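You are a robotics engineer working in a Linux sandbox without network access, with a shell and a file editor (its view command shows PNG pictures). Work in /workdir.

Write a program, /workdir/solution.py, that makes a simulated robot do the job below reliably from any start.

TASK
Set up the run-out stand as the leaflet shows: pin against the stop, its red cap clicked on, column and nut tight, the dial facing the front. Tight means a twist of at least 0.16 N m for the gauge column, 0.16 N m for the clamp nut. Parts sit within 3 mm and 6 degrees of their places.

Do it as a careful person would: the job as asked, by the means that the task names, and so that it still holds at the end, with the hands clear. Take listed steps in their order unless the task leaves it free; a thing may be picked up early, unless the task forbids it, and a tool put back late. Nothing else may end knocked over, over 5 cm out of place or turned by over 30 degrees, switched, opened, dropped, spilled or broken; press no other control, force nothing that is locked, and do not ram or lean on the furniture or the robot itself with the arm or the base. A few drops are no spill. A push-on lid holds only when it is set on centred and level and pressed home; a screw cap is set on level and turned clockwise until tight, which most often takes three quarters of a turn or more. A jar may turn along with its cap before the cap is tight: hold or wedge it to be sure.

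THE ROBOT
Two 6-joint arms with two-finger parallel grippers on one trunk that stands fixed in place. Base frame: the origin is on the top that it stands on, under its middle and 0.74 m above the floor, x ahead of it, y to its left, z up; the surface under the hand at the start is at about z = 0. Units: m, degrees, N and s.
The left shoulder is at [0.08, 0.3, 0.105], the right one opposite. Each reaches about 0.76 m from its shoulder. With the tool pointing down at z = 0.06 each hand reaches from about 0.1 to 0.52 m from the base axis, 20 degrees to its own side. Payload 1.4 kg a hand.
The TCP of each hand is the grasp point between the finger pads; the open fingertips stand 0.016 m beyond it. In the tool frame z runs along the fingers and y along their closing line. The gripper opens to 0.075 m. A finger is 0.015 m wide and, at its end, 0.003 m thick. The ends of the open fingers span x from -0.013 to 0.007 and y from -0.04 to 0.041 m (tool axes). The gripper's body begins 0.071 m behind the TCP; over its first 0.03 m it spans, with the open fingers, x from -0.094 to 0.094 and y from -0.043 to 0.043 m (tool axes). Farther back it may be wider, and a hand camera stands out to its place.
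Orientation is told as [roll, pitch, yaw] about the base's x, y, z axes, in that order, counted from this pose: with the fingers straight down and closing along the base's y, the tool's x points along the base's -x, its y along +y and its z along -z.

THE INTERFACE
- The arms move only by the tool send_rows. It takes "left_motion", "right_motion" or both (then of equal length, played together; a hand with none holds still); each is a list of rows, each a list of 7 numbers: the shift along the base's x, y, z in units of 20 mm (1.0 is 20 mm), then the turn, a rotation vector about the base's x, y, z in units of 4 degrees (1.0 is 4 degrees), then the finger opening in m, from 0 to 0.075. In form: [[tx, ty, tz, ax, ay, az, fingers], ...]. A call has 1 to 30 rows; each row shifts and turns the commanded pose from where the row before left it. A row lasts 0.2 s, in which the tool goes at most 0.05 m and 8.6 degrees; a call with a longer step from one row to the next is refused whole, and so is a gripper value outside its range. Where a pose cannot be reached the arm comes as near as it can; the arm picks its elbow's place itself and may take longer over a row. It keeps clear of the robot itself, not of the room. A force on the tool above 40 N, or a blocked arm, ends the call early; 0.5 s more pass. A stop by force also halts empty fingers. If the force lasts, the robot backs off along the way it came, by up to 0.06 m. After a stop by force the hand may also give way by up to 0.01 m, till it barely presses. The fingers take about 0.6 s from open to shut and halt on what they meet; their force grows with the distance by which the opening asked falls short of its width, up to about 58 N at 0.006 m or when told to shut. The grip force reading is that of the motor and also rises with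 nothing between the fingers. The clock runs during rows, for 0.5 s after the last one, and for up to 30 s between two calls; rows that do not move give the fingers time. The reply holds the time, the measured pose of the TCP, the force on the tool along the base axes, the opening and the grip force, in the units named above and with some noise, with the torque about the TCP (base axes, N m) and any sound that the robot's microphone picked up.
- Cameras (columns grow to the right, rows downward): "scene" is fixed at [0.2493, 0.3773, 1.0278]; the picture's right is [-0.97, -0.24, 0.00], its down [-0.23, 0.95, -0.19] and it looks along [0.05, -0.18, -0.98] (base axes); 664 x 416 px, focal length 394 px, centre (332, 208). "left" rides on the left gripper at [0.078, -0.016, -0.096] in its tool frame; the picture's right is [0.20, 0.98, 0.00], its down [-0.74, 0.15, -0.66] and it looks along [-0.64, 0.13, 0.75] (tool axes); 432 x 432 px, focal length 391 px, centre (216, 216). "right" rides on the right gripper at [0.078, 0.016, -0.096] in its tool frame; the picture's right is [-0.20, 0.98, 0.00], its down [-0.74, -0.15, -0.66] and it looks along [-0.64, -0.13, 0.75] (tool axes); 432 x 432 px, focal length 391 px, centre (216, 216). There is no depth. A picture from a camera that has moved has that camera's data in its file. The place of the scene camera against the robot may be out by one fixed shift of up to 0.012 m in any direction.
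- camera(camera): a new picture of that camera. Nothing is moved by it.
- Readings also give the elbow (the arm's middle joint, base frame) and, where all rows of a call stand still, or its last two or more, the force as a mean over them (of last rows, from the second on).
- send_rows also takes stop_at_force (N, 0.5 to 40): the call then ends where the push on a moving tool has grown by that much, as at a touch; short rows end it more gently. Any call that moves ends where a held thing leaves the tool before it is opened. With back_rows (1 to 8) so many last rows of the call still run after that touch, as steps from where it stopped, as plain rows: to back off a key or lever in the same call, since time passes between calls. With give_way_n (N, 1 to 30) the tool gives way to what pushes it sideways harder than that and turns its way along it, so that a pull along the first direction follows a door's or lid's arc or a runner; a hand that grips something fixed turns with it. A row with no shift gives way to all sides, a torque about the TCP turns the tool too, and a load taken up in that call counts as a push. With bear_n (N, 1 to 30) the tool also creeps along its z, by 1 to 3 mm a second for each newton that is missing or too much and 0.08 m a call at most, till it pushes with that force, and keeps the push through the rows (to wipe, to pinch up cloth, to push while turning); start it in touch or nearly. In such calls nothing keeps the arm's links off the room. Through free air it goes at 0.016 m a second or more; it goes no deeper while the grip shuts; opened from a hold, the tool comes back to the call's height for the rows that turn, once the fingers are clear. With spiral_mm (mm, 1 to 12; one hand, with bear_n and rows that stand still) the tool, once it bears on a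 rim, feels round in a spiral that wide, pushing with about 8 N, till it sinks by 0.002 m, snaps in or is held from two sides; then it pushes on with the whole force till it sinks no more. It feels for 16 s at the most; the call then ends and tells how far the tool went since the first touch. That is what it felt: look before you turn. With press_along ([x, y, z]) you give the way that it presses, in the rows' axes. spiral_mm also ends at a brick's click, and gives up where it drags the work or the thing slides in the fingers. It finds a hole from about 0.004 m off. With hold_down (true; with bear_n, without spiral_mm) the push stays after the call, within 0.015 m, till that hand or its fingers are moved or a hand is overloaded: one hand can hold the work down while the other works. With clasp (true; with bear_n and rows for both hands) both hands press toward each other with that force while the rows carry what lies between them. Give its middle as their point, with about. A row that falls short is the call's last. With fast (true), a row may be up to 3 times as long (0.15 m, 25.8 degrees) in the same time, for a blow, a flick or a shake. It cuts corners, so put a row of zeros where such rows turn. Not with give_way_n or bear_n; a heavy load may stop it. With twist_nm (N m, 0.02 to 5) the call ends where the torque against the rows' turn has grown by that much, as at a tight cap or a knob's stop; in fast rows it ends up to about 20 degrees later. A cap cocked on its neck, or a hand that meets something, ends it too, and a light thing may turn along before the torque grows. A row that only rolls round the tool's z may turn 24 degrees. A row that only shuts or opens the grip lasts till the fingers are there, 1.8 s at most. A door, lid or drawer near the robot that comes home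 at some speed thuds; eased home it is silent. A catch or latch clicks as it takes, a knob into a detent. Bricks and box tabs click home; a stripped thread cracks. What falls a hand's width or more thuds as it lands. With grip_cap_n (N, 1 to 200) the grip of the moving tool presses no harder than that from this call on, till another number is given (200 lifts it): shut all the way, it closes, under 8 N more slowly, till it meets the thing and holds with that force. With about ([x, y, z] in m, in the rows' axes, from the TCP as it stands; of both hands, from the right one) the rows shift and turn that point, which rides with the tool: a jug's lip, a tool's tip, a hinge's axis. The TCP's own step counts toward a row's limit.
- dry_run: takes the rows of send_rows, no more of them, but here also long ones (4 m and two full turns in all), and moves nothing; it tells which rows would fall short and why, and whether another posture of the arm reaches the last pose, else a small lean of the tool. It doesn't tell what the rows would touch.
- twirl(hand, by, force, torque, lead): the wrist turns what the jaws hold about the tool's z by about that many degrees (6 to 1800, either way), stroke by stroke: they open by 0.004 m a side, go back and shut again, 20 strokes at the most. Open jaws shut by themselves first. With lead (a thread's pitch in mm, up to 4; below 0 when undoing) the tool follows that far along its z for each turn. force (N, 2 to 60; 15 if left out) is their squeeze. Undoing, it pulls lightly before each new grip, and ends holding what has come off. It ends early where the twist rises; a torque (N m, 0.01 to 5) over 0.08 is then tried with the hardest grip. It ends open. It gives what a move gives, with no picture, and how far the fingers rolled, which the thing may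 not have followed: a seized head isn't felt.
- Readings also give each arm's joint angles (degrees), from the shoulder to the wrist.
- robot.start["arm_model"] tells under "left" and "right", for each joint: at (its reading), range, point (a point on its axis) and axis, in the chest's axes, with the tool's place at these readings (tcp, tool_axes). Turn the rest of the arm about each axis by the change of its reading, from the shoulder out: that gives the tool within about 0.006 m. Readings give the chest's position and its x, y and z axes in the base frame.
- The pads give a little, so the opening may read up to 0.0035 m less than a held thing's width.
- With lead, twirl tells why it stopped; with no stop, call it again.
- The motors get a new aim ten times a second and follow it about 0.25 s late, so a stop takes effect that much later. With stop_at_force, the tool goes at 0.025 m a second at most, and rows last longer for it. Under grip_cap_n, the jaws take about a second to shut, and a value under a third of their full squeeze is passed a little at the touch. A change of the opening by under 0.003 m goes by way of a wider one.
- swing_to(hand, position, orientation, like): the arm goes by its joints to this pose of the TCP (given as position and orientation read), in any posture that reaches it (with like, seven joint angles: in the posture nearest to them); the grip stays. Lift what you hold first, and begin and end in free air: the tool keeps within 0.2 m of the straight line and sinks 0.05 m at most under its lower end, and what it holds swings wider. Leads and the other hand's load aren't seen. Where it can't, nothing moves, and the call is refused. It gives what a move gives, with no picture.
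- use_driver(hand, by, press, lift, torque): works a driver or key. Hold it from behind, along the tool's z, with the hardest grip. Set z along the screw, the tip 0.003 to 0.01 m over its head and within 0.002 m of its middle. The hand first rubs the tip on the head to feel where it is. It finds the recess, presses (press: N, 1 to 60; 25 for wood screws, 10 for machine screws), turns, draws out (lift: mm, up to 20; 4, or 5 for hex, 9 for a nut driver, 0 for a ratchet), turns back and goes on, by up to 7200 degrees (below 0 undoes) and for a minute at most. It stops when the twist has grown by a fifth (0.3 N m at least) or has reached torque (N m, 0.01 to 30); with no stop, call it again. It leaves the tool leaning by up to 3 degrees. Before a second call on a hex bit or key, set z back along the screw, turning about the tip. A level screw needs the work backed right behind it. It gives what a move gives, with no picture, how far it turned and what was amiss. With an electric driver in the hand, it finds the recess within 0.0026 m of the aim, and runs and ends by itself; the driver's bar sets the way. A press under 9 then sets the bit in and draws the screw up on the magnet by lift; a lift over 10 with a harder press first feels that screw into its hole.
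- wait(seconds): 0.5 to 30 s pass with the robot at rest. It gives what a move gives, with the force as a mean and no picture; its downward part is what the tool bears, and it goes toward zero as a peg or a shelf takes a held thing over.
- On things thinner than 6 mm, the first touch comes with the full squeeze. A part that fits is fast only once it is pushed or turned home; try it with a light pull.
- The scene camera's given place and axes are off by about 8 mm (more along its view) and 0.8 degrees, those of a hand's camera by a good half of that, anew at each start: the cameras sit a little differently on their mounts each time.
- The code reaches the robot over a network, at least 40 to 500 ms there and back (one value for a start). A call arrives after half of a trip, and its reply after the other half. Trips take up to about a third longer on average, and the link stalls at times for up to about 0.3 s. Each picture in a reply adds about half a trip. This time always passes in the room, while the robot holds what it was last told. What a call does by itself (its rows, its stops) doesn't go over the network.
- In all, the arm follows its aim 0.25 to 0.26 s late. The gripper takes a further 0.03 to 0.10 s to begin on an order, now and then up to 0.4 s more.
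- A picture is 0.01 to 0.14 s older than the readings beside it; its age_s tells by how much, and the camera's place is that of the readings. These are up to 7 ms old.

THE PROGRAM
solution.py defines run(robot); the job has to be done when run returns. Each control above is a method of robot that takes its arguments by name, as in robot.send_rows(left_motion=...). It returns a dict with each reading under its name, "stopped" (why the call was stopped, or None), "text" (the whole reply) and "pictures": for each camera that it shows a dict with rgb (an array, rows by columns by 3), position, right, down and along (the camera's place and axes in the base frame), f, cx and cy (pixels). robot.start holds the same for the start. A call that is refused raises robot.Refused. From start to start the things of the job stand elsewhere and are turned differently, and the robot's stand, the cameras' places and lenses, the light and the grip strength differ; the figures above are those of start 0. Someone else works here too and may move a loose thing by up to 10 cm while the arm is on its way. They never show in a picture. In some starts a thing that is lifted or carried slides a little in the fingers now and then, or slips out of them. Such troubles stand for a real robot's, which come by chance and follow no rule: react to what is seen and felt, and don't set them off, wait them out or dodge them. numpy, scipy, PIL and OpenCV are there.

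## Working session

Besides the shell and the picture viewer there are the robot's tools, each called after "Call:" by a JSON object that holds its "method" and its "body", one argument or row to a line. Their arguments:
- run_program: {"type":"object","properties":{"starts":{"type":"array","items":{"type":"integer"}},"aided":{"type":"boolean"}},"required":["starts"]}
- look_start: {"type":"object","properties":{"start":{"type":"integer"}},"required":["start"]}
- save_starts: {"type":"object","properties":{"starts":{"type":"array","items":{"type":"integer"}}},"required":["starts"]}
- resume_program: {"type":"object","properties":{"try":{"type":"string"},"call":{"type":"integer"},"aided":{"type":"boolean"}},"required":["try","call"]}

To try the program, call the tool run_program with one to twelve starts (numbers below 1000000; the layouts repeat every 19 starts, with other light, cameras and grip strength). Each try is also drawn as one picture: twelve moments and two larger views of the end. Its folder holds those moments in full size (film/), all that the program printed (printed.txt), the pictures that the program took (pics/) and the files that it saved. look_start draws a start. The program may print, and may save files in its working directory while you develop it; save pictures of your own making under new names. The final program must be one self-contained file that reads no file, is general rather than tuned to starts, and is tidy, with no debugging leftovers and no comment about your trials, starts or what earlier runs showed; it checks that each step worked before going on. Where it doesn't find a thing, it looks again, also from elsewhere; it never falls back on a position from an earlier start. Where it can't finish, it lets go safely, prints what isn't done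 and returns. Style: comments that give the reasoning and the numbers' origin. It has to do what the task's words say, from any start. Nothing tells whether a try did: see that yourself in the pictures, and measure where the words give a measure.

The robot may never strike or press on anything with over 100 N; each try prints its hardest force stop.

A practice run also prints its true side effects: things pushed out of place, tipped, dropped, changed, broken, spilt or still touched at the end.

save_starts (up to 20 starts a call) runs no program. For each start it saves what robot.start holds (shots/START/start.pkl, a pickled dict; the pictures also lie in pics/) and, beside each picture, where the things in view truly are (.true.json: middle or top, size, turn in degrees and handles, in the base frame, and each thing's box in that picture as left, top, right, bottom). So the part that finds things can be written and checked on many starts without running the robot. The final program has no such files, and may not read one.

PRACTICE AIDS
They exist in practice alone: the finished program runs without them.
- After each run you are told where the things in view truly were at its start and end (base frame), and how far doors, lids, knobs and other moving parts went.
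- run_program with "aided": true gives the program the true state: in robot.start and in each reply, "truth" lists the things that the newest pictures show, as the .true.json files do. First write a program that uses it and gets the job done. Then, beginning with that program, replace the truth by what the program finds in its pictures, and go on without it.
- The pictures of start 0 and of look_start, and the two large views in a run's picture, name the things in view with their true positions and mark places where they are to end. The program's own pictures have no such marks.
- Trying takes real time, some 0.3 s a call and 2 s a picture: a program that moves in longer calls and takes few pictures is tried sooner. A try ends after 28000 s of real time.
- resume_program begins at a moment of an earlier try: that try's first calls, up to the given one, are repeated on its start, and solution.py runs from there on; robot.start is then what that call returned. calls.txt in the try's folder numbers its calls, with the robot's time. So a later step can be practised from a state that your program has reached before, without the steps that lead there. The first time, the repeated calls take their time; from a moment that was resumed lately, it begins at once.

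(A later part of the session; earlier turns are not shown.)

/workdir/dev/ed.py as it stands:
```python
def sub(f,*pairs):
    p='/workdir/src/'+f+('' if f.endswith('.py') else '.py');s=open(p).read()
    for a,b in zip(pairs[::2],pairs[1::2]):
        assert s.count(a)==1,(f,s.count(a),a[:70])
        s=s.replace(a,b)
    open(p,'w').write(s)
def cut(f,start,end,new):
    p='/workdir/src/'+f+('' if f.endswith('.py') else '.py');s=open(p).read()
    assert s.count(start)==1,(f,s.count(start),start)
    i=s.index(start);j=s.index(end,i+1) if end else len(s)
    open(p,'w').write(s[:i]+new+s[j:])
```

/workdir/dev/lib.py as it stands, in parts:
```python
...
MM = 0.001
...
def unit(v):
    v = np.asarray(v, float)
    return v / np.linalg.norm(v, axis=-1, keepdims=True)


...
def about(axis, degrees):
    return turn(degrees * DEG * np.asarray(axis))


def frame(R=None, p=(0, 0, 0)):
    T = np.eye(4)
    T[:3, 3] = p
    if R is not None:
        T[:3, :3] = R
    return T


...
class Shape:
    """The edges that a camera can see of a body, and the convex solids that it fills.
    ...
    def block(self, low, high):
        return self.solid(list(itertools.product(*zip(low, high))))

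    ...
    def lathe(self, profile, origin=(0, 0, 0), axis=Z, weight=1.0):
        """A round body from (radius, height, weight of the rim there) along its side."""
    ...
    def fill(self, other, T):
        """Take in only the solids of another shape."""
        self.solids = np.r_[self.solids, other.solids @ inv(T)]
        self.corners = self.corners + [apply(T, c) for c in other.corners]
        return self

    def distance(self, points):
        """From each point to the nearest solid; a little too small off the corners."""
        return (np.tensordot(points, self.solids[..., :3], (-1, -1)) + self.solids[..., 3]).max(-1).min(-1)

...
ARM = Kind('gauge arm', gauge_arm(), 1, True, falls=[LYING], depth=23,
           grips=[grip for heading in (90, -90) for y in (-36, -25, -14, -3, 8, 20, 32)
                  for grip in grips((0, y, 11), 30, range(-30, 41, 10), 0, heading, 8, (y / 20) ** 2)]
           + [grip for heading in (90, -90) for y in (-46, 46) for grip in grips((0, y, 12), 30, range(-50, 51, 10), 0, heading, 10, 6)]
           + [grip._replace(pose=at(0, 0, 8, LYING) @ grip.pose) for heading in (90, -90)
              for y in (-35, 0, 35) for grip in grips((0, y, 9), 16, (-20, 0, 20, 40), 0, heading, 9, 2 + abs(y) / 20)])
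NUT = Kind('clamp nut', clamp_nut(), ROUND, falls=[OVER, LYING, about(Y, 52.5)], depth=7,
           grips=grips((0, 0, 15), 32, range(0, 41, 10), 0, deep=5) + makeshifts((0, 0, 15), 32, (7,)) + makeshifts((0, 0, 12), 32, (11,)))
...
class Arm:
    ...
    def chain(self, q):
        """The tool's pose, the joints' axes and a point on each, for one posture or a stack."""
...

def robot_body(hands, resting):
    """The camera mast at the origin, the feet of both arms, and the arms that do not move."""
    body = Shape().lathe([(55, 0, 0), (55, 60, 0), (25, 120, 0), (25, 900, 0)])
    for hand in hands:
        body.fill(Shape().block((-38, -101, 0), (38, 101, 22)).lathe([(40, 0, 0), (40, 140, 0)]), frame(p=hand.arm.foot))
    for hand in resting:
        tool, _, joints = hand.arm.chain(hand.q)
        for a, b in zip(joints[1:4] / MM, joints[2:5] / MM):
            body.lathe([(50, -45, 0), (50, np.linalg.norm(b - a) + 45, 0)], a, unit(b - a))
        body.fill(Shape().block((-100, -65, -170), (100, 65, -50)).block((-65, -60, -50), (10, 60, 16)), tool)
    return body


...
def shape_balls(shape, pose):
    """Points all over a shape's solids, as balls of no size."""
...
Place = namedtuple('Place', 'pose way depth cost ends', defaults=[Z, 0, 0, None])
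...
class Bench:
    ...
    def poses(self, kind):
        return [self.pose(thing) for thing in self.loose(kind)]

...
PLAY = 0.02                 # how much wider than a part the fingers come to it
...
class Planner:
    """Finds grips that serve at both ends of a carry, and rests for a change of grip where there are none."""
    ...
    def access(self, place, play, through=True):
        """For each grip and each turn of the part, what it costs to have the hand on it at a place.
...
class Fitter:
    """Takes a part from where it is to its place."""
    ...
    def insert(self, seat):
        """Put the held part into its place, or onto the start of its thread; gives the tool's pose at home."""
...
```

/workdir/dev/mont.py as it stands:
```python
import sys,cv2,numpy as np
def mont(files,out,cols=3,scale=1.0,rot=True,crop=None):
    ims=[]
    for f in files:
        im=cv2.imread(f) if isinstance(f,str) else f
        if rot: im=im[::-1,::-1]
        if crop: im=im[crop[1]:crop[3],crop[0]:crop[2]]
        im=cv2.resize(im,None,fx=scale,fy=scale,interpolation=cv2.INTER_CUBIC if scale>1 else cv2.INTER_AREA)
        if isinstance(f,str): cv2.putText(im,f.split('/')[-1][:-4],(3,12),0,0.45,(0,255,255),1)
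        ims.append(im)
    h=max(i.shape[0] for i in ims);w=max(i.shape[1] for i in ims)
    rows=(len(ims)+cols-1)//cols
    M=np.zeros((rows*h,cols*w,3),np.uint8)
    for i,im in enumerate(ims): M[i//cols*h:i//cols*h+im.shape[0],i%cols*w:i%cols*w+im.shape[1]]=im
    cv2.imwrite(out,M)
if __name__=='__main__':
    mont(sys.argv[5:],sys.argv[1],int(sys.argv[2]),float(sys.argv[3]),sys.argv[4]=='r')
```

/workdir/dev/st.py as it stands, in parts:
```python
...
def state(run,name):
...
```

```bash
cd /workdir; ls dev | tr '\n' ' '; echo; grep -H END runs/02[459]_start*/log.txt | sed 's/runs.//; s/.log.txt//' | cut -c1-260; cat dev/st.py dev/x_drop.py
```

```text
arm.py ba.py basefit.py build.py capsum.py data.py debug.py ed.py explore_head.py fing0.py fitparts.py kin.py lg.sh lib.py mc.py mont.py screwsum.py seed.py sm.py st.py t1.py t10.py t11.py t12.py t13.py t14.py t15.py t16.py t17.py t18.py t19.py t2.py t20.py t21.py t22.py t23.py t24.py t25.py t26.py t27.py t28.py t29.py t3.py t30.py t31.py t32.py t33.py t34.py t35.py t36.py t37.py t38.py t39.py t4.py t40.py t41.py t42.py t43.py t44.py t45.py t46.py t47.py t5.py t6.py t7.py t8.py t9.py vis.py x1.py x2.py x3.py x4.py x5.py x6.py x_drop.py x_keep.py 
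024_start1:[2340] END [] t=1217 vee 0.8, vee 0.4, stop 0.8, pin 0.4, cap 0.9, column 1.1, sleeve 0.7, rod 0.4, arm 0.7/-1/2, nut 0.3, dial 0.6/-1/2
024_start11:[2922] END ['red cap', 'gauge column', 'height sleeve', 'guide rod', 'gauge arm', 'clamp nut', 'dial gauge'] t=1525 vee 21.8, vee 34.4
024_start12:[2201] END ['red cap', 'gauge column', 'height sleeve', 'guide rod', 'gauge arm', 'clamp nut', 'dial gauge'] t=1343 vee 0.5, vee 0.5, pin 17.1
024_start13:[2335] END [] t=1267 vee 0.7, vee 1.1, stop 0.7, pin 0.6, cap 0.8, column 1.1, sleeve 0.7, rod 0.1, arm 1.2/-1/2, nut 0.3, dial 1.3/1/1
024_start14:[2418] END [] t=1322 vee 0.6, vee 0.5, stop 0.7, pin 0.7, cap 0.7, column 1.1, sleeve 0.7, rod 0.3, arm 0.9/0/2, nut 0.3, dial 0.3/1/1
024_start15:[2518] END [] t=1377 vee 0.4, vee 1.2, stop 0.3, pin 0.5, cap 0.7, column 1.1, sleeve 0.7, rod 0.8, arm 0.9/0/2, nut 0.3, dial 0.5/0/1
024_start16:[2835] END [] t=1535 vee 0.5, vee 1.3, stop 0.5, pin 1.2, cap 0.5, column 1.4, sleeve 1.1, rod 0.1, arm 0.8/-1/2, nut 0.9, dial 1.6/2/1
024_start4:[2317] END [] t=1226 vee 1.1, vee 1.0, stop 0.4, pin 0.6, cap 0.2, column 1.2, sleeve 0.8, rod 0.4, arm 1.4/-1/2, nut 0.5, dial 2.3/-1/1
024_start5:[2833] END [] t=1611 vee 0.8, vee 0.6, stop 0.6, pin 0.8, cap 0.6, column 1.7, sleeve 0.8, rod 0.6, arm 0.9/2/2, nut 1.4, dial 1.8/-2/3
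024_start9:[ 760] END ['vee block', 'vee block', 'end stop', 'test pin', 'red cap', 'gauge column', 'height sleeve', 'guide rod', 'gauge arm', 'clamp nut', 'dial gauge'] t=279 
025_start0:[2851] END [] t=1557 vee 0.5, vee 0.7, stop 0.8, pin 0.5, cap 0.9, column 1.2, sleeve 0.8, rod 0.6, arm 1.2/-1/2, nut 0.5, dial 1.6/0/1
025_start10:[2734] END [] t=1392 vee 0.8, vee 1.0, stop 1.0, pin 0.3, cap 0.4, column 1.5, sleeve 0.8, rod 0.4, arm 0.8/0/2, nut 1.1, dial 0.3/1/0
025_start11:[2688] END [] t=1375 vee 1.0, vee 1.5, stop 0.9, pin 1.4, cap 1.0, column 1.4, sleeve 1.3, rod 1.0, arm 1.5/0/2, nut 0.9, dial 1.5/0/2
025_start12:[2721] END [] t=1525 vee 0.5, vee 0.5, stop 1.4, pin 0.8, cap 1.1, column 1.6, sleeve 1.3, rod 0.7, arm 1.1/0/2, nut 1.2, dial 0.5/0/1
025_start17:[2692] END [] t=1442 vee 1.3, vee 1.1, stop 0.7, pin 1.4, cap 1.8, column 1.3, sleeve 0.8, rod 0.8, arm 2.0/-1/3, nut 1.4, dial 2.0/-1/1
025_start18:[2656] END [] t=1273 vee 0.6, vee 0.9, stop 0.4, pin 0.7, cap 0.6, column 1.3, sleeve 0.9, rod 0.5, arm 0.8/0/2, nut 0.7, dial 0.4/0/1
025_start2:[3713] END [] t=2109 vee 1.9, vee 1.1, stop 1.1, pin 2.4, cap 1.8, column 1.8, sleeve 0.8, rod 0.9, arm 1.9/0/4, nut 3.5, dial 1.8/0/2
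025_start3:[2580] END [] t=1338 vee 0.6, vee 1.1, stop 0.5, pin 0.9, cap 1.1, column 1.3, sleeve 0.9, rod 1.0, arm 1.5/1/2, nut 0.7, dial 1.4/-1/0
025_start6:[2526] END [] t=1281 vee 1.3, vee 0.6, stop 1.2, pin 0.7, cap 0.5, column 1.3, sleeve 0.9, rod 1.0, arm 0.9/-1/2, nut 0.7, dial 1.5/2/0
025_start7:[2315] END ['gauge arm', 'clamp nut', 'dial gauge'] t=1282 vee 0.9, vee 0.6, stop 1.6, pin 0.4, cap 0.7, column 1.4, sleeve 1.1, rod 0.5
025_start8:[3116] END ['test pin', 'red cap', 'gauge column', 'height sleeve', 'guide rod', 'gauge arm', 'clamp nut', 'dial gauge'] t=1668 vee 0.6, vee 0.6, stop 0.8
025_start9:[2656] END [] t=1372 vee 0.7, vee 1.1, stop 1.2, pin 0.6, cap 0.4, column 1.1, sleeve 0.7, rod 0.1, arm 0.9/-1/2, nut 0.3, dial 1.3/0/0
029_start1:[1896] END [] t=1398 vee 0.8, vee 0.4, stop 0.8, pin 0.6, cap 0.9, column 1.1, sleeve 0.7, rod 0.4, arm 0.9/0/2, nut 0.3, dial 0.5/0/1
029_start10:[2011] END [] t=1464 vee 0.8, vee 1.0, stop 1.0, pin 1.3, cap 1.2, column 1.5, sleeve 0.8, rod 0.9, arm 1.2/-1/2, nut 1.1, dial 1.0/1/0
029_start11:[1775] END [] t=1281 vee 1.0, vee 1.2, stop 0.9, pin 1.4, cap 1.0, column 1.4, sleeve 1.3, rod 1.0, arm 1.3/0/2, nut 0.9, dial 0.7/-1/0
029_start12:[1894] END [] t=1437 vee 0.5, vee 0.5, stop 1.2, pin 0.8, cap 1.1, column 1.6, sleeve 1.3, rod 0.7, arm 0.6/-1/2, nut 1.2, dial 0.5/-1/1
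029_start14:[2000] END [] t=1470 vee 0.6, vee 0.5, stop 0.5, pin 0.7, cap 0.6, column 1.1, sleeve 0.7, rod 0.3, arm 0.9/1/2, nut 0.3, dial 0.9/0/1
029_start17:[1761] END [] t=1337 vee 1.3, vee 1.1, stop 1.6, pin 2.9, cap 2.3, column 1.3, sleeve 0.8, rod 0.7, arm 0.6/0/2, nut 0.7, dial 0.6/0/3
029_start18:[1940] END ['gauge arm', 'clamp nut', 'dial gauge'] t=1275 vee 0.6, vee 0.9, stop 0.9, pin 0.8, cap 1.8, column 1.3, sleeve 0.9, rod 0.9
029_start2:[1750] END [] t=1255 vee 1.1, vee 1.1, stop 1.0, pin 0.9, cap 1.2, column 1.8, sleeve 1.0, rod 0.9, arm 1.2/0/2, nut 1.4, dial 1.8/-1/2
029_start5:[1872] END ['gauge arm', 'clamp nut', 'dial gauge'] t=1323 vee 0.7, vee 0.7, stop 0.6, pin 0.5, cap 0.5, column 1.2, sleeve 0.8, rod 0.6
029_start7:[2498] END ['end stop', 'dial gauge'] t=1973 vee 0.9, vee 0.6, stop 1.6, pin 1.6, cap 1.3, column 1.4, sleeve 1.1, rod 1.3, arm 2.2/-3/2, nut 1.0, dial 3.8/1/1
029_start8:[1697] END [] t=1192 vee 0.6, vee 0.7, stop 0.5, pin 0.2, cap 0.9, column 1.2, sleeve 0.7, rod 0.4, arm 0.6/0/2, nut 0.4, dial 0.5/-1/1
029_start9:[1934] END [] t=1418 vee 0.7, vee 1.1, stop 1.1, pin 0.9, cap 0.8, column 1.1, sleeve 0.7, rod 0.1, arm 1.2/-2/2, nut 0.3, dial 1.8/0/0
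from lib import *
import pickle,time,sys,lib
BYNAME={k.name:k for k in (PLATE,HOLDER,LEAFLET,VEE,STOP,PIN,CAP,COLUMN,SLEEVE,ROD,ARM,NUT,DIAL)}
class R: pass
def state(run,name):
    D=pickle.load(open('/workdir/runs/%s/%s.pkl'%(run,name),'rb'));r=R()
    r.start=D.get('start') or pickle.load(open('/workdir/shots/%d/start.pkl'%(int(run.split('start')[1])%19),'rb'))
    hands=[Hand(r,x) for x in('left','right')];h,idle=hands if D['side']=='left' else hands[::-1]
    idle.q=np.r_[idle.q[0],Hand.DRAWN_IN];h.q=D['q'];s=h.survey
    b=Bench(h,robot_body(hands,[idle]));s.errors=D['errors'];s.mount=D['mount'];b.spots=D.get('spots',[])
    for n,pose,seat,*held in D['things']:
        t=b.plate if n==PLATE.name else Thing(BYNAME[n]);b.enter(t,pose,doubt(1,1));t.seat=seat
        if held and held[0]: b.held,b.hold=t,inv(h.tool)@pose
    s.errors=D['errors'];s.mount=D['mount']
    return b,D

# dev only: let go of the part in mid-carry, to exercise the recovery
import random as _random
_DROP=dict(done=set(),job=None)
_reach=Space.reach; _must=Hand.must; _row=Hand._row; _step=Job.step
def _step2(self,number):
    _DROP['job']=self;_DROP['n']=number
    return _step(self,number)
def _reach2(self,goal,speed=0.035,then=()):
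    n=_DROP.get('n')
    self.hand.doom=self.load is not None and n not in _DROP['done'] and n in DROP_STEPS and _random.random()<DROP_P
    try: return _reach(self,goal,speed,then)
    finally: self.hand.doom=False
def _must2(self,postures,**o):
    if getattr(self,'doom',False) and len(postures)>4:
        _DROP['done'].add(_DROP['n']);self.doom=False
        k=_random.randint(2,len(postures)-2);self.count=k;w=self.width
        _must(self,postures[:k+4],**o);self.count=None
        log('  INDUCED',k,len(postures),show(self.tool))
        self.width=None;self.grip(w+0.012);self.width=w
        raise Dropped('induced')
    return _must(self,postures,**o)
def _row2(self,step):
    if getattr(self,'count',None) is not None:
        self.count-=1
        if self.count==0: self.opening=min(OPEN,self.width+0.012)
    return _row(self,step)
Space.reach=_reach2;Hand.must=_must2;Hand._row=_row2;Job.step=_step2
DROP_STEPS=range(11);DROP_P=0.6
```

```bash
cd /workdir; cat dev/build.py; cat dev/dbg.py 2>/dev/null | head -120
```

```text
"""build.py [extra dev files...]  -> solution.py ; lib.py always = src only. Lines ending '#dbg' are dropped with --final."""
import sys,glob,re
final='--final' in sys.argv
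src=''.join(open(f).read() for f in sorted(glob.glob('/workdir/src/*.py')))
clean=''.join(l for l in src.splitlines(True) if not l.rstrip().endswith('#dbg'))
dbg=open('/workdir/dev/debug.py').read()
open('/workdir/dev/lib.py','w').write(src+'\n'+dbg)
extra=''.join('\n'+open(f).read() for f in sys.argv[1:] if not f.startswith('--'))
if '--lib' not in sys.argv:
    open('/workdir/solution.py','w').write(clean if final else src+'\n'+dbg+extra)
```

```bash
cd /workdir; cat dev/debug.py; cat dev/x_keep.py; cat dev/t39.py dev/t47.py dev/t44.py
```

```text
import pickle as _pickle, time as _time
import warnings; warnings.filterwarnings("ignore",message="Gimbal")
np.set_printoptions(precision=2,suppress=True,linewidth=200)
_LOG=[None,0,_time.time()]
def log(*a):
    if _LOG[0] is None: _LOG[0]=open('log.txt','w')
    print('[%4d]'%(_time.time()-_LOG[2]),*a,file=_LOG[0],flush=True)
def six(v): return (np.asarray(v)*np.r_[[1000]*3,[1/DEG]*3]).round(2)
def show(T): return '%s %s'%((T[:3,3]*1000).round(1),Rotation.from_matrix(T[:3,:3]).as_euler('xyz',degrees=True).round(1))
def draw(view,items,scale=2):
    im=cv2.resize(np.ascontiguousarray(view.rgb[:,:,::-1]),None,fx=scale,fy=scale,interpolation=cv2.INTER_CUBIC)
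    for k,(shape,pose) in enumerate(items):
        P=view.trace(shape,pose)[0]
        for u in (view.pixels(apply(pose,P))+0.5)*scale-0.5:
            cv2.circle(im,(int(round(u[0]*4)),int(round(u[1]*4))),3,[(0,255,255),(255,0,255),(255,255,0),(0,0,255)][k%4],-1,cv2.LINE_AA,2)
    return im
def snap(tag,view,items):
    _LOG[1]+=1
    cv2.imwrite('d%03d_%s.jpg'%(_LOG[1],tag.replace(' ','_')),draw(view,items)[::-1,::-1][100:],[1,88])
    return _LOG[1]
_TAP=[]
def tap(h,aim,n,options):
    extra={k:v for k,v in h.reply.items() if k not in h.robot.start and 'mean force' not in k and 'joints allow' not in k and k!='stops so far'}
    if extra: log('   KEYS',str(extra)[:400])
    _TAP.append(dict(side=h.side,t=h.reply['time'],aim=h.arm.solve(aim),q=h.q,n=n,opt=options,stopped=h.reply['stopped'],force=h.force,moment=h.reply[h.side+'_moment'],joints=h.reply[h.side+'_joint angles']))
    if len(_TAP)%10==0: _pickle.dump(_TAP,open('tap.pkl','wb'))
def dump(b,number,attempt):
    s=b.survey
    _pickle.dump(dict(side=b.hand.side,q=b.hand.q,errors=s.errors,mount=s.mount,spots=b.spots,barred=b.hand.barred,things=[(t.kind.name,b.pose(t),t.seat,t is b.held) for t in b.things]),open('state_%02d_%d.pkl'%(number,attempt),'wb'))
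_TRUE={}
_NAMES={'test pin':'stepped test pin','red cap':'turning cap','base plate':'stand base','holder':'gauge holder'}
def note_truth(reply):
    L=reply.get('truth') or []
    L=L['things'] if isinstance(L,dict) else L
    for n in {t['name'] for t in L}: _TRUE[n]=[(t['centre'],t['yaw'],t['tilt']) for t in L if t['name']==n]
    return L
def true(kind): return _TRUE.get(_NAMES.get(kind.name,kind.name))
_VIEWS=[]
def keep(b,thing,views,last,hints):
    s=b.survey
    _pickle.dump(dict(side=b.hand.side,start={k:v for k,v in b.hand.robot.start.items()},q=b.hand.q,errors=s.errors,mount=s.mount,kind=thing.kind.name,last=last,hints=hints,true=true(thing.kind),
      things=[(t.kind.name,b.pose(t),t.seat) for t in b.things if t is not thing],views=[(v.picture,v.q,v.gap) for v in views[:12]]),open('lost_%03d.pkl'%_LOG[1],'wb'))
def judge(job):
    for c in ('scene',job.bench.hand.side): note_truth(job.robot.camera(camera=c))
    if not true(PLATE): return ''
    c,yaw,_=true(PLATE)[0];P=frame(about(Z,yaw),[c[0],c[1],0]);out=[]
    for kind,seat in STEPS:
        want=apply(seat,kind.middle)
        for c,y,t in true(kind) or []:
            d=(apply(inv(P),np.array(c))-want)*1000
            if np.linalg.norm(d)<40: out.append('%s %.1f%s'%(kind.name.split()[0 if kind in(DIAL,VEE) else 1],np.linalg.norm(d),'/%d/%d'%((y-yaw+180)%360-180,t) if kind in(ARM,DIAL) else ''))
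    return 't=%.0f '%job.bench.hand.reply['time']+', '.join(out)
def judge_one(bench,kind):
    if not true(PLATE): return ''
    c,yaw,_=true(PLATE)[0];P=frame(about(Z,yaw),[c[0],c[1],0]);out=[]
    for k,seat in STEPS:
        for c,y,t in (true(kind) or []) if k is kind else []:
            d=(apply(inv(P),np.array(c))-apply(seat,kind.middle))*1000
            if np.linalg.norm(d)<40: out.append('TRUE %s/%d/%d'%(d.round(1),(y-yaw+90)%180-90,t))
    return ' '.join(out)

def run(robot):
    hands=[Hand(robot,s) for s in('left','right')]
    for h in hands: h.draw_in()
    seed=int(robot.start['left_position'][0]*1e4+robot.start['right_position'][1]*1e7)%100000
    rng=np.random.default_rng(seed);out=[]
    for h,other,sg in ((hands[0],hands[1],1),(hands[1],hands[0],-1)):
      sp=Space(h,robot_body(hands,[other]),0.05)
      q0=h.q.copy()
      h.must(h.paced([h.q,np.r_[-40*sg*DEG,Hand.DRAWN_IN]],0.03));h.resume()
      h.opening=0.04;h.grip(0.04);n0=len(out)
      while len(out)-n0<(1100 if sg>0 else 300):
        hd=sg*rng.uniform(-135,20);r=rng.uniform(0.08,0.32)
        tilt=rng.uniform(0,1)**1.5*85;az=rng.uniform(0,360)
        R=about(Z,hd)@about(about(Z,az)[:,0],tilt)@about(Z,rng.uniform(-115,115))@DOWN
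        T=frame(R,h.arm.foot+r*about(Z,hd)[:,0]+(0.005+rng.uniform(0,1)**2*0.2)*Z);q=h.arm.solve(T)
        if not h.arm.margin(q)>2: continue
        room=sp.room(q[None])[0]
        if not -0.012<room: continue
        tool,ax,j=h.arm.chain(q)
        P=np.r_[apply(tool,hand_balls(0.04,h.survey.mount)[:,:3]),j[3:5]]
        d=min(np.linalg.norm((P-h.arm.foot)[:,:2],axis=1).min()-0.04,np.linalg.norm(P[:,:2],axis=1).min()-0.04,(P[:,0]-0.03).min())
        if d>0.09: continue
        s=np.linspace(0,1,31)[1:];s=1-(1-s)**1.8
        Q=h.q+s[:,None]*(q-h.q);aims=h.arm.chain(Q)[0]
        h.opening=float(rng.choice([0.02,0.04,0.075]))
        rows=[h._row(s) for s in map(difference,[h.aim,*aims],aims)]
        try: rep=robot.dry_run(**{h.side+'_motion':rows})
        except robot.Refused as e: print(e);continue
        out.append((h.side,h.opening,Q,rep['text']))
        if len(out)%100==0: _pickle.dump(out,open('keep.pkl','wb'))
      h.opening=0.04
      h.must(h.paced([h.q,q0],0.03));h.resume()
    _pickle.dump(out,open('keep.pkl','wb'))
from st import *
lib.log=lambda *a:0
b,D=state('025_start18','state_08_0');kind=ARM;thing=[t for t in b.things if t.kind is kind][0];F=Fitter(b)
b.things=[t for t in b.things if t.kind is not NUT]
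goal=F.goal(kind,dict(STEPS)[kind]);rng=np.random.default_rng(int(sys.argv[1]))
foot=Shape().block((22,199,0),(98,401,22)).lathe([(55,0,0),(55,60,0)])
cases=[(31,122,100),(128,182,127),(74,136,105),(100,95,161),(59,143,163),(75,106,146),(84,164,143),(81,135,167),(108,181,170),(115,167,136),(75,140,140),(113,188,152)] if sys.argv[1]=='0' else []
while len(cases)<int(sys.argv[2]):
    c=(rng.uniform(20,150),rng.uniform(90,230),rng.uniform(95,175));pose=frame(about(Z,c[2]),[c[0]*MM,c[1]*MM,0])
    if foot.distance(shape_balls(kind.shape,pose)[:,:3]).min()>0.002: cases.append(c)
for c in cases:
    pose=frame(about(Z,c[2]),[c[0]*MM,c[1]*MM,0]);out=[]
    for k in range(5):
        b.survey.poses[thing.key]=pose;pl=Planner(b,thing,kind.grips)
        least=np.array([pl.access(Place(pose),p)+3*(p<PLAY) for p in(PLAY,.35*PLAY)]).min((0,2))
        if least.min()<np.inf:
            g=(least+pl.liking).argmin();out.append('PICK n=%d cost %.1f %s'%(np.isfinite(least).sum(),least[g],show(kind.grips[g].pose)));break
        S=pl.shoves()
        if not S: out.append('STUCK');break
        d=(S[0][1]-S[0][0])[:3,3];d=d-0.011*unit(d);out.append('shove %s'%(d[:2]/MM).round());pose=shifted(pose,d)
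    print(np.round(c),*out,flush=True)
from st import *
np.set_printoptions(linewidth=170)
run='029_start1';b,D=state(run,'state_08_0');kind=ARM;thing=[t for t in b.things if t.kind is kind][0];F=Fitter(b)
h=b.hand;h.gap=h.opening=0.05
rests,picks=Planner(b,thing,kind.grips).first_leg(Place(b.pose(thing)),F.goal(kind,dict(STEPS)[kind]))
n=0
def objection(postures):
    global n
    q=np.array(postures);tool,axes,joints=h.arm.chain(q);c,r=link_balls(axes,joints)
    d=(np.linalg.norm(c[...,:2],axis=2)-r);i=d.min(1).argmin()
    print('rows',len(q),'nearest row',i+1,'ball',d[i].argmin(),'z %.0f'%(c[i,d[i].argmin(),2]*1000),'surface-to-axis',(d.min(1)[10:22]*1000).round(), (q[i]/DEG).round())
    n+=1
    if n>14: raise SystemExit
    return 'no clear posture' if n==9 else 'x'
h.objection=objection;h.grip=lambda *a:0
F.bench.watch=lambda *a:0
F.grasp(thing,picks,0.014*Z)
from st import *
import glob,re
lib.log=lambda *a:0
rows=[]
for run in sorted(glob.glob('/workdir/runs/029_*')+glob.glob('/workdir/runs/025_*')+glob.glob('/workdir/runs/024_*')):
    run=run.split('/')[-1]
    try: b,D=state(run,'state_00_0')
    except Exception as e: continue
    L=open('/workdir/runs/%s/log.txt'%run).read()
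    foot=b.hand.arm.foot;A=[];y=[]
    for name in ('base plate','gauge arm','clamp nut','red cap','holder','end stop','height sleeve','gauge column'):
        m=re.search(r'found %s \[.*?\] TRUE \[\(\[(.*?)\]'%name,L)
        if not m: continue
        t=np.array(eval(m.group(1)));th=[x for x in b.things if x.kind.name==name][0];e=apply(b.pose(th),th.kind.middle)
        w=np.cross(Z,t-foot)*DEG*1000
        A+=[[1,0,w[0]],[0,1,w[1]]];y+=list((e-t)[:2]*1000)
    x,*_=np.linalg.lstsq(np.array(A),np.array(y),rcond=None);res=np.array(y)-np.array(A)@x
    st=b.hand.robot.start;read=read_pose(st,b.hand.side);q=b.hand.arm.solve(read)
    d=(b.survey.tool(q)-read)[:3,3]*1000
    print(run,'shift',x[:2].round(1),'turn %.1f'%x[2],'rms %.1f'%res.std(),'start error',d.round(1),(b.hand.arm.chain(np.radians(st[b.hand.side+'_joint angles'])[[0,1,3,4,5,6]]*0+q)[0]-read)[:3,3].round(4))
```

```bash
cd /workdir; python dev/build.py --lib; cd tmp; python ../dev/t44.py 2>&1 | cut -c1-110; cat ../dev/t45.py ../dev/t41.py
```

```text
024_start1 shift [-18.2  -0.1] turn 1.4 rms 1.6 start error [-14.6 -10.5   0.5] [ 0. -0. -0.]
024_start11 shift [-9.3 -3.5] turn 0.2 rms 1.7 start error [-1.8 -7.6 -2.9] [ 0.  0. -0.]
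024_start12 shift [-15.9  -6.6] turn 0.6 rms 2.0 start error [-14.1   0.4  -1. ] [ 0.  0. -0.]
024_start13 shift [ 8.1 -7.4] turn 0.3 rms 2.8 start error [ 8.  -5.5 -0.3] [-0.  0.  0.]
024_start14 shift [-8.5  1. ] turn -1.3 rms 1.0 start error [-8.5 -5.6 -0. ] [-0.  0.  0.]
024_start15 shift [-8.2  0.4] turn -0.7 rms 1.1 start error [-6.5 -3.1 -1.3] [ 0. -0.  0.]
024_start16 shift [ 4.5 -1.2] turn -0.2 rms 1.9 start error [ 5.  -1.  -0.7] [0. 0. 0.]
024_start4 shift [-10.7  -3.3] turn 0.3 rms 2.1 start error [-6.  -9.3 -0.9] [-0.  0. -0.]
024_start5 shift [ 2.1 -1.9] turn 0.7 rms 1.2 start error [ 3.   4.1 -0.3] [-0.  0. -0.]
025_start0 shift [9.  3.8] turn 0.3 rms 0.9 start error [10.3  7.  -1.3] [0. 0. 0.]
025_start10 shift [ 0.8 -0.8] turn -0.9 rms 1.5 start error [ 2.9 -6.1 -1.4] [0. 0. 0.]
025_start11 shift [-10.1  -3.3] turn 0.1 rms 1.4 start error [-1.9 -8.7 -2. ] [ 0.  0. -0.]
025_start12 shift [-15.5  -6.3] turn 0.7 rms 1.9 start error [-14.3   0.7  -1.2] [ 0.  0. -0.]
025_start17 shift [ 8.3 -5.2] turn -0.2 rms 1.3 start error [ 8.8 -5.9 -0.3] [ 0.  0. -0.]
025_start18 shift [-6.3  1.4] turn 1.3 rms 1.2 start error [-4.3 11.   0.7] [-0.  0. -0.]
025_start2 shift [-3.6 -5. ] turn 0.4 rms 1.0 start error [-1.8 -2.7 -0.1] [0. 0. 0.]
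025_start3 shift [-2.  -1.9] turn 0.4 rms 1.4 start error [-1.7  0.5 -0.8] [ 0.  0. -0.]
025_start6 shift [-0.8  0.9] turn 0.6 rms 1.6 start error [-1.4  5.  -0.1] [0. 0. 0.]
025_start7 shift [ 6. -2.] turn 0.2 rms 1.9 start error [ 4.3  5.3 -0.4] [-0.  0. -0.]
025_start8 shift [ 7.6 -0.4] turn 0.6 rms 1.1 start error [ 2.5  9.  -0.1] [ 0.  0. -0.]
025_start9 shift [10.5  0.7] turn 0.4 rms 1.2 start error [ 1.1 10.9  0.6] [-0. -0. -0.]
029_start1 shift [-18.9   0.8] turn 1.3 rms 1.1 start error [-14.8 -11.3   0.3] [ 0. -0. -0.]
029_start10 shift [ 2.8 -0.8] turn -0.9 rms 1.6 start error [ 4.4 -6.4 -1.7] [0. 0. 0.]
029_start11 shift [-9.8 -3.3] turn 0.2 rms 1.4 start error [-1.8 -8.3 -2.8] [ 0.  0. -0.]
029_start12 shift [-15.2  -6.2] turn 0.7 rms 2.2 start error [-14.   1.  -1.] [ 0.  0. -0.]
029_start14 shift [-7.7  1.6] turn -1.3 rms 1.2 start error [-8.  -5.4 -0.4] [-0.  0.  0.]
029_start17 shift [ 8.4 -4. ] turn -0.3 rms 1.0 start error [ 8.8 -5.6 -0.3] [ 0.  0. -0.]
029_start18 shift [-5.9  1.3] turn 1.5 rms 1.0 start error [-4.2 11.1  0.4] [-0.  0. -0.]
029_start2 shift [-3.4 -4.3] turn 0.3 rms 0.9 start error [-1.8 -2.6 -0.5] [0. 0. 0.]
029_start5 shift [ 2.1 -1.7] turn 0.7 rms 1.1 start error [ 3.1  4.4 -0.2] [-0.  0. -0.]
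029_start7 shift [ 6.1 -2.3] turn 0.1 rms 1.9 start error [ 4.5  5.  -0.3] [-0.  0. -0.]
029_start8 shift [ 7.7 -2.6] turn 0.8 rms 2.6 start error [3.  9.9 0.3] [ 0.  0. -0.]
029_start9 shift [11.6 -2. ] turn 0.6 rms 2.9 start error [ 1.6 11.9  1.4] [-0. -0. -0.]
from st import *
import glob,json
from PIL import Image
from mont import mont
lib.log=lambda *a:0
def views(run,b,upto=120):
    out=[]
    for f in sorted(glob.glob('/workdir/runs/%s/pics/*_%s.png'%(run,b.hand.side))):
        n=int(f.split('/')[-1].split('_')[0])
        if not 12<n<upto: continue
        p=json.load(open(f[:-3]+'json'));p['rgb']=np.array(Image.open(f))[...,:3]
        if 'position' not in p: print(p.keys())
        if not out:
            p0=json.load(open('/workdir/runs/%s/pics/000_%s.json'%(run,b.hand.side)))
        q=b.hand.arm.solve(camera_pose(p)@inv(b.hand.nominal))
        if not View.shows.__get__(type('V',(),dict(f=p['f'],centre=np.array([p['cx'],p['cy']]),size=np.array([432,432])))()) : pass
        seen=apply(inv(b.survey.camera(q)),[0,0,0.02]);px=seen[:2]/seen[2]*p['f']
        if seen[2]>0 and abs(px).max()<230:
            v=View(p,q,0.075);v.set_hand(b.survey.mount);out.append((n,v))
    return out
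if __name__=='__main__':
  ims=[]
  for run in sys.argv[1:]:
    b,D=state(run,'state_00_0')
    for n,v in views(run,b):
        eye=b.survey.camera(v.q);best=[]
        for r in (44,46,48,50,52,54):
            for h in (30,35,40,45,50):
                sh=Shape().lathe([(r,0,1),(r,h,1)])
                m=v.match(sh,inv(eye),doubt([15,15,0.5],0.2),None,3)
                if m: best.append((round(m.score,2),round(m.length),r,h,((eye@m.pose)[:3,3]*1000).round(1),m.pose))
        best.sort(key=lambda x:-x[0])
        if best: print(run,n,*[x[:5] for x in best[:2]])
from st import *
lib.log=lambda *a:0
b,D=state('029_start18','state_08_0');kind=ARM;thing=[t for t in b.things if t.kind is kind][0];F=Fitter(b)
b.things=[t for t in b.things if t.kind is not NUT]
r=R();r.start=pickle.load(open('/workdir/shots/18/start.pkl','rb'))
hands=[Hand(r,x) for x in('left','right')];hands[0].q=np.r_[40*DEG,Hand.DRAWN_IN]
b2=Bench(hands[1],robot_body(hands,[hands[0]]))
for t in b.things:
    u=b2.plate if t is b.plate else Thing(t.kind); b2.enter(u,b.pose(t),doubt(1,1)); u.seat=t.seat
    if t is thing: thing2=u
for yaw in (100,130,155,180):
    print('yaw',yaw)
    for y in range(100,311,20):
        row=''
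        for x in range(30,171,14):
            pose=frame(about(Z,yaw),[x*MM,y*MM,0])
            foot=Shape().block((24,200,0),(96,400,22)).lathe([(55,0,0),(55,60,0)])
            if foot.distance(shape_balls(kind.shape,pose)[:,:3]).min()<0.0: row+='  . ';continue
            s=''
            for bb,t,c in ((b,thing,'L'),(b2,thing2,'R')):
                bb.survey.poses[t.key]=pose;pl=Planner(bb,t,kind.grips)
                m=min((pl.access(Place(pose),p)+3*(p<PLAY)).min() for p in(PLAY,.35*PLAY))
                s+=c if m<4 else c.lower() if m<np.inf else '-'
            row+=' '+s+' '
        print('%3d'%y,row,flush=True)
```

```bash
cd /workdir; python - <<'E'
import sys; sys.path.insert(0,'dev')
from ed import *
sub('e_hand','''def robot_body(hands, resting):
    """The camera mast at the origin, the feet of both arms, and the arms that do not move."""
    body = Shape().lathe([(55, 0, 0), (55, 60, 0), (25, 120, 0), (25, 900, 0)])
    for hand in hands:
        body.fill(Shape().block((-38, -101, 0), (38, 101, 22)).lathe([(40, 0, 0), (40, 140, 0)]), frame(p=hand.arm.foot))
    for hand in resting:
        tool, _, joints = hand.arm.chain(hand.q)
        for a, b in zip(joints[1:4] / MM, joints[2:5] / MM):
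            body.lathe([(50, -45, 0), (50, np.linalg.norm(b - a) + 45, 0)], a, unit(b - a))
        body.fill(Shape().block((-100, -65, -170), (100, 65, -50)).block((-65, -60, -50), (10, 60, 16)), tool)
    return body
''','''def robot_body(hands, resting, shift=0.0):
    """The feet of both arms, the arms that do not move, and the camera mast, which the map may have shifted along x.

    The mast is made thick at the height of the wrist's motors, as the robot itself keeps that far from it.
    """
    body = Shape().lathe([(55, 0, 0), (55, 60, 0), (30, 110, 0), (30, 170, 0), (55, 220, 0), (55, 900, 0)], shift / MM * X)
    for hand in hands:
        body.fill(Shape().block((-38, -101, 0), (38, 101, 22)).lathe([(40, 0, 0), (40, 140, 0)]), frame(p=hand.arm.foot))
    for hand in resting:
        tool, _, joints = hand.arm.chain(hand.q)
        for a, b in zip(joints[1:4] / MM, joints[2:5] / MM):
            body.lathe([(50, -45, 0), (50, np.linalg.norm(b - a) + 45, 0)], a, unit(b - a))
        body.fill(Shape().block((-100, -65, -170), (100, 65, -50)).block((-65, -60, -50), (10, 60, 16)), tool)
    return body
''')
E
cd tmp; cat > ../dev/t48.py <<'E'
from st import *
lib.log=lambda *a:0
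b,D=state('029_start18','state_08_0');kind=ARM;thing=[t for t in b.things if t.kind is kind][0];F=Fitter(b)
b.things=[t for t in b.things if t.kind is not NUT]
foot=Shape().block((24,200,0),(96,400,22)).lathe([(55,0,0),(55,60,0)])
t0=time.time();n=0
for y in range(100,291,15):
    row=''
    for yaw in (70,100,130,155,180,205):
        for x in range(30,171,14):
            pose=frame(about(Z,yaw),[x*MM,y*MM,0])
            if foot.distance(shape_balls(kind.shape,pose)[:,:3]).min()<0.0: row+='.';continue
            b.survey.poses[thing.key]=pose;pl=Planner(b,thing,kind.grips);n+=1
            m=min((pl.access(Place(pose),p)+3*(p<PLAY)).min() for p in(PLAY,.35*PLAY))
            row+='L' if m<4 else 'l' if m<np.inf else '-'
        row+='   '
    print('%3d'%y,row,flush=True)
print((time.time()-t0)/n)
E
(python ../dev/t48.py > old.txt &) ; sleep 5; cd ..; python dev/build.py --lib; cd tmp; python ../dev/t48.py; cat old.txt; grep -h "found gauge arm" ../runs/02[459]_start*/log.txt | cut -c1-110 | sort -u -k9 | head -50
```

```text
100 LLLLLLLLLLL   LLLLLLLLLLL   LLLLLLLLLLL   .--lLLLLLLL   .----LLLLLL   LLLLLLLLLLL   
115 LLLLLLLLLLL   LLLLLLLLLLL   LLLLLLLLLLL   ----lLLLLLL   -----LLLLLL   LLLLLLLLLLL   
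130 LLLLLLLLLLL   LLLLLLLLLLL   lLLLLLLLLLL   ----lLLLLLL   -----LLLLLL   LLLLLLLLLLL   
145 LLLLLLLLLLL   LLLLLLLLLLL   -lLLLLLLLLL   .....LLLLLL   -----LLLLLL   L.....LLLLL   
160 LLLLLLLLLLL   LLLLLLLLLLL   ...LLLLLLLL   .....-LLLLL   ......LLLLL   ........LLL   
175 LL......LLL   LLLlLLLLLLL   .....LLLLLL   ......lLLLL   ......LLLLL   ........LLL   
190 .........LL   .......LLLL   ......LLLLL   ......-LLLL   ......LLLLL   ........LLL   
205 .........LL   .........LL   .......LLLL   .......lLLL   ......LLLLL   ........LLL   
220 .........LL   .........LL   ........LLL   .......lLLL   ......LLLLL   ........LLL   
235 .........Ll   .........LL   .........LL   .......lLLL   ......--LLL   ........LLl   
250 .........--   .........LL   .........LL   ........LLL   ......--lLL   ........-l-   
265 .........--   .........LL   .........LL   ........LLL   ......---LL   ........---   
280 .........--   .........LL   .........LL   ........LLL   ......---LL   ........--l   
0.11170813640816937
100 LLLLLLLLLLL   LLLLLLLLLLL   LLLLLLLLLLL   .--LLLLLLLL   .---lLLLLLL   LLLLLLLLLLL   
115 LLLLLLLLLLL   LLLLLLLLLLL   LLLLLLLLLLL   ---LLLLLLLL   l---lLLLLLL   LLLLLLLLLLL   
130 LLLLLLLLLLL   LLLLLLLLLLL   LLLLLLLLLLL   ---lLLLLLLL   l---lLLLLLL   LLLLLLLLLLL   
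145 LLLLLLLLLLL   LLLLLLLLLLL   lLLLLLLLLLL   .....LLLLLL   -l--lLLLLLL   L.....LLLLL   
160 LLLLLLLLLLL   LLLLLLLLLLL   ...LLLLLLLL   .....LLLLLL   ......LLLLL   ........LLL   
175 LL......LLL   LLLlLLLLLLL   .....LLLLLL   ......LLLLL   ......LLLLL   ........LLL   
190 .........LL   .......LLLL   ......LLLLL   ......-LLLL   ......LLLLL   ........LLL   
205 .........LL   .........LL   .......LLLL   .......LLLL   ......LLLLL   ........LLL   
220 .........LL   .........LL   ........LLL   .......lLLL   ......LLLLL   ........LLL   
235 .........Ll   .........LL   .........LL   .......lLLL   ......--LLL   ........LLl   
250 .........--   .........LL   .........LL   ........LLL   ......--lLL   ........-l-   
265 .........--   .........LL   .........LL   ........LLL   ......---LL   ........---   
280 .........--   .........LL   .........LL   ........LLL   ......---LL   ........--l   
0.10330385986723602
[ 277]   found gauge arm [ 337. -449.    8.] TRUE [([0.352, -0.438, 0.008], -138.0, 0)] 14
[ 268]   found gauge arm [ 339. -447.    8.] TRUE [([0.352, -0.438, 0.008], -138.0, 0)] 15
[ 342]   found gauge arm [ 373. -419.    8.] TRUE [([0.371, -0.408, 0.008], -168.0, 0)] 12
[ 511]   found gauge arm [ 369. -414.    8.] TRUE [([0.371, -0.408, 0.008], -168.0, 0)] 13
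[ 320]   found gauge arm [ 424. -463.    8.] TRUE [([0.438, -0.457, 0.008], -172.0, 0)] 15
[ 288]   found gauge arm [ 15. 121.   8.] TRUE [([0.031, 0.122, 0.008], 100.0, 0)] 17
[ 284]   found gauge arm [ 15. 123.   8.] TRUE [([0.031, 0.122, 0.008], 100.0, 0)] 18
[ 559]   found gauge arm [ 60. 103.   8.] TRUE [([0.059, 0.104, 0.008], 109.0, 0)] 17
[ 550]   found gauge arm [ 65. 141.   8.] TRUE [([0.059, 0.143, 0.008], 163.0, 0)] 14
[ 307]   found gauge arm [ 65. 141.   8.] TRUE [([0.059, 0.143, 0.008], 163.0, 0)] 15
[ 609]   found gauge arm [ 73. 132.   8.] TRUE [([0.074, 0.136, 0.008], 105.0, 0)] 16
[ 287]   found gauge arm [ 76. 138.   8.] TRUE [([0.075, 0.14, 0.008], 140.0, 0)] 19
[ 320]   found gauge arm [ 72. 131.   8.] TRUE [([0.081, 0.135, 0.008], 167.0, 0)] 18
[ 999]   found gauge arm [ 95. 166.   8.] TRUE [([0.084, 0.164, 0.008], 143.0, 0)] 34
[ 586]   found gauge arm [ 95. 164.   8.] TRUE [([0.084, 0.164, 0.008], 143.0, 0)] 35
[ 332]   found gauge arm [ 94. 107.   8.] TRUE [([0.09, 0.109, 0.008], 121.0, 0)] 15
[ 414]   found gauge arm [ 95. 176.   8.] TRUE [([0.108, 0.181, 0.008], 170.0, 0)] 17
[ 555]   found gauge arm [ 95. 177.   8.] TRUE [([0.108, 0.181, 0.008], 170.0, 0)] 18
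[ 500]   found gauge arm [ 85. 106.   9.] TRUE [([0.075, 0.106, 0.008], 146.0, 0)] 17
[2189]   found gauge arm [ 42. 145.   8.] TRUE [([0.035, 0.141, 0.008], 169.0, 0)] 162
[1448]   found gauge arm [ 64. 146.   8.] TRUE [([0.059, 0.143, 0.008], 163.0, 0)] 145
[1229]   found gauge arm [ 72. 132.   8.] TRUE [([0.081, 0.135, 0.008], 167.0, 0)] 140
[1398]   found gauge arm [ 84. 183.   8.] TRUE [([0.082, 0.182, 0.008], 134.0, 0)] 140
[1597]   found gauge arm [ 91. 188.   9.] TRUE [([0.087, 0.187, 0.008], 134.0, 0)] 142
[ 346]   found gauge arm [89. 92.  9.] TRUE [([0.1, 0.095, 0.008], 161.0, 0)] 17
[ 614]   found gauge arm [115.  82.   8.] TRUE [([0.106, 0.077, 0.008], 132.0, 0)] 18
[ 547]   found gauge arm [109. 192.   8.] TRUE [([0.113, 0.188, 0.008], 152.0, 0)] 18
[ 384]   found gauge arm [124. 162.   8.] TRUE [([0.115, 0.167, 0.008], 136.0, 0)] 18
[ 496]   found gauge arm [125. 179.   8.] TRUE [([0.128, 0.182, 0.008], 127.0, 0)] 17
[ 458]   found gauge arm [154. 156.   8.] TRUE [([0.146, 0.159, 0.008], 157.0, 0)] 17
[ 270]   found gauge arm [154. 157.   8.] TRUE [([0.146, 0.159, 0.008], 157.0, 0)] 18
[1819]   found gauge arm [734. 176.  16.] TRUE [([0.103, 0.204, 0.008], 135.0, 0)] 145
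[1488]   found gauge arm [142. 123.   8.] TRUE [([0.137, 0.121, 0.008], 167.0, 0)] 147
[2010]   found gauge arm [136. 232.   8.] TRUE [([0.14, 0.227, 0.008], 146.0, 0)] 142
[2332]   found gauge arm [140. 200.   9.] TRUE [([0.143, 0.203, 0.008], 136.0, 0)] 188
[2616]   found gauge arm [154. 227.   8.] TRUE [([0.156, 0.229, 0.008], 148.0, 0)] 191
[1988]   found gauge arm [149. 119.   8.] TRUE [([0.158, 0.121, 0.008], -178.0, 0)] 152
[1292]   found gauge arm [152. 124.   8.] TRUE [([0.16, 0.126, 0.008], -168.0, 0)] 142
[3093]   found gauge arm [160. 253.   7.] TRUE [([0.163, 0.255, 0.008], 154.0, 0)] 197
[2863]   found gauge arm [162. 255.   8.] TRUE [([0.164, 0.257, 0.008], 154.0, 0)] 194
```

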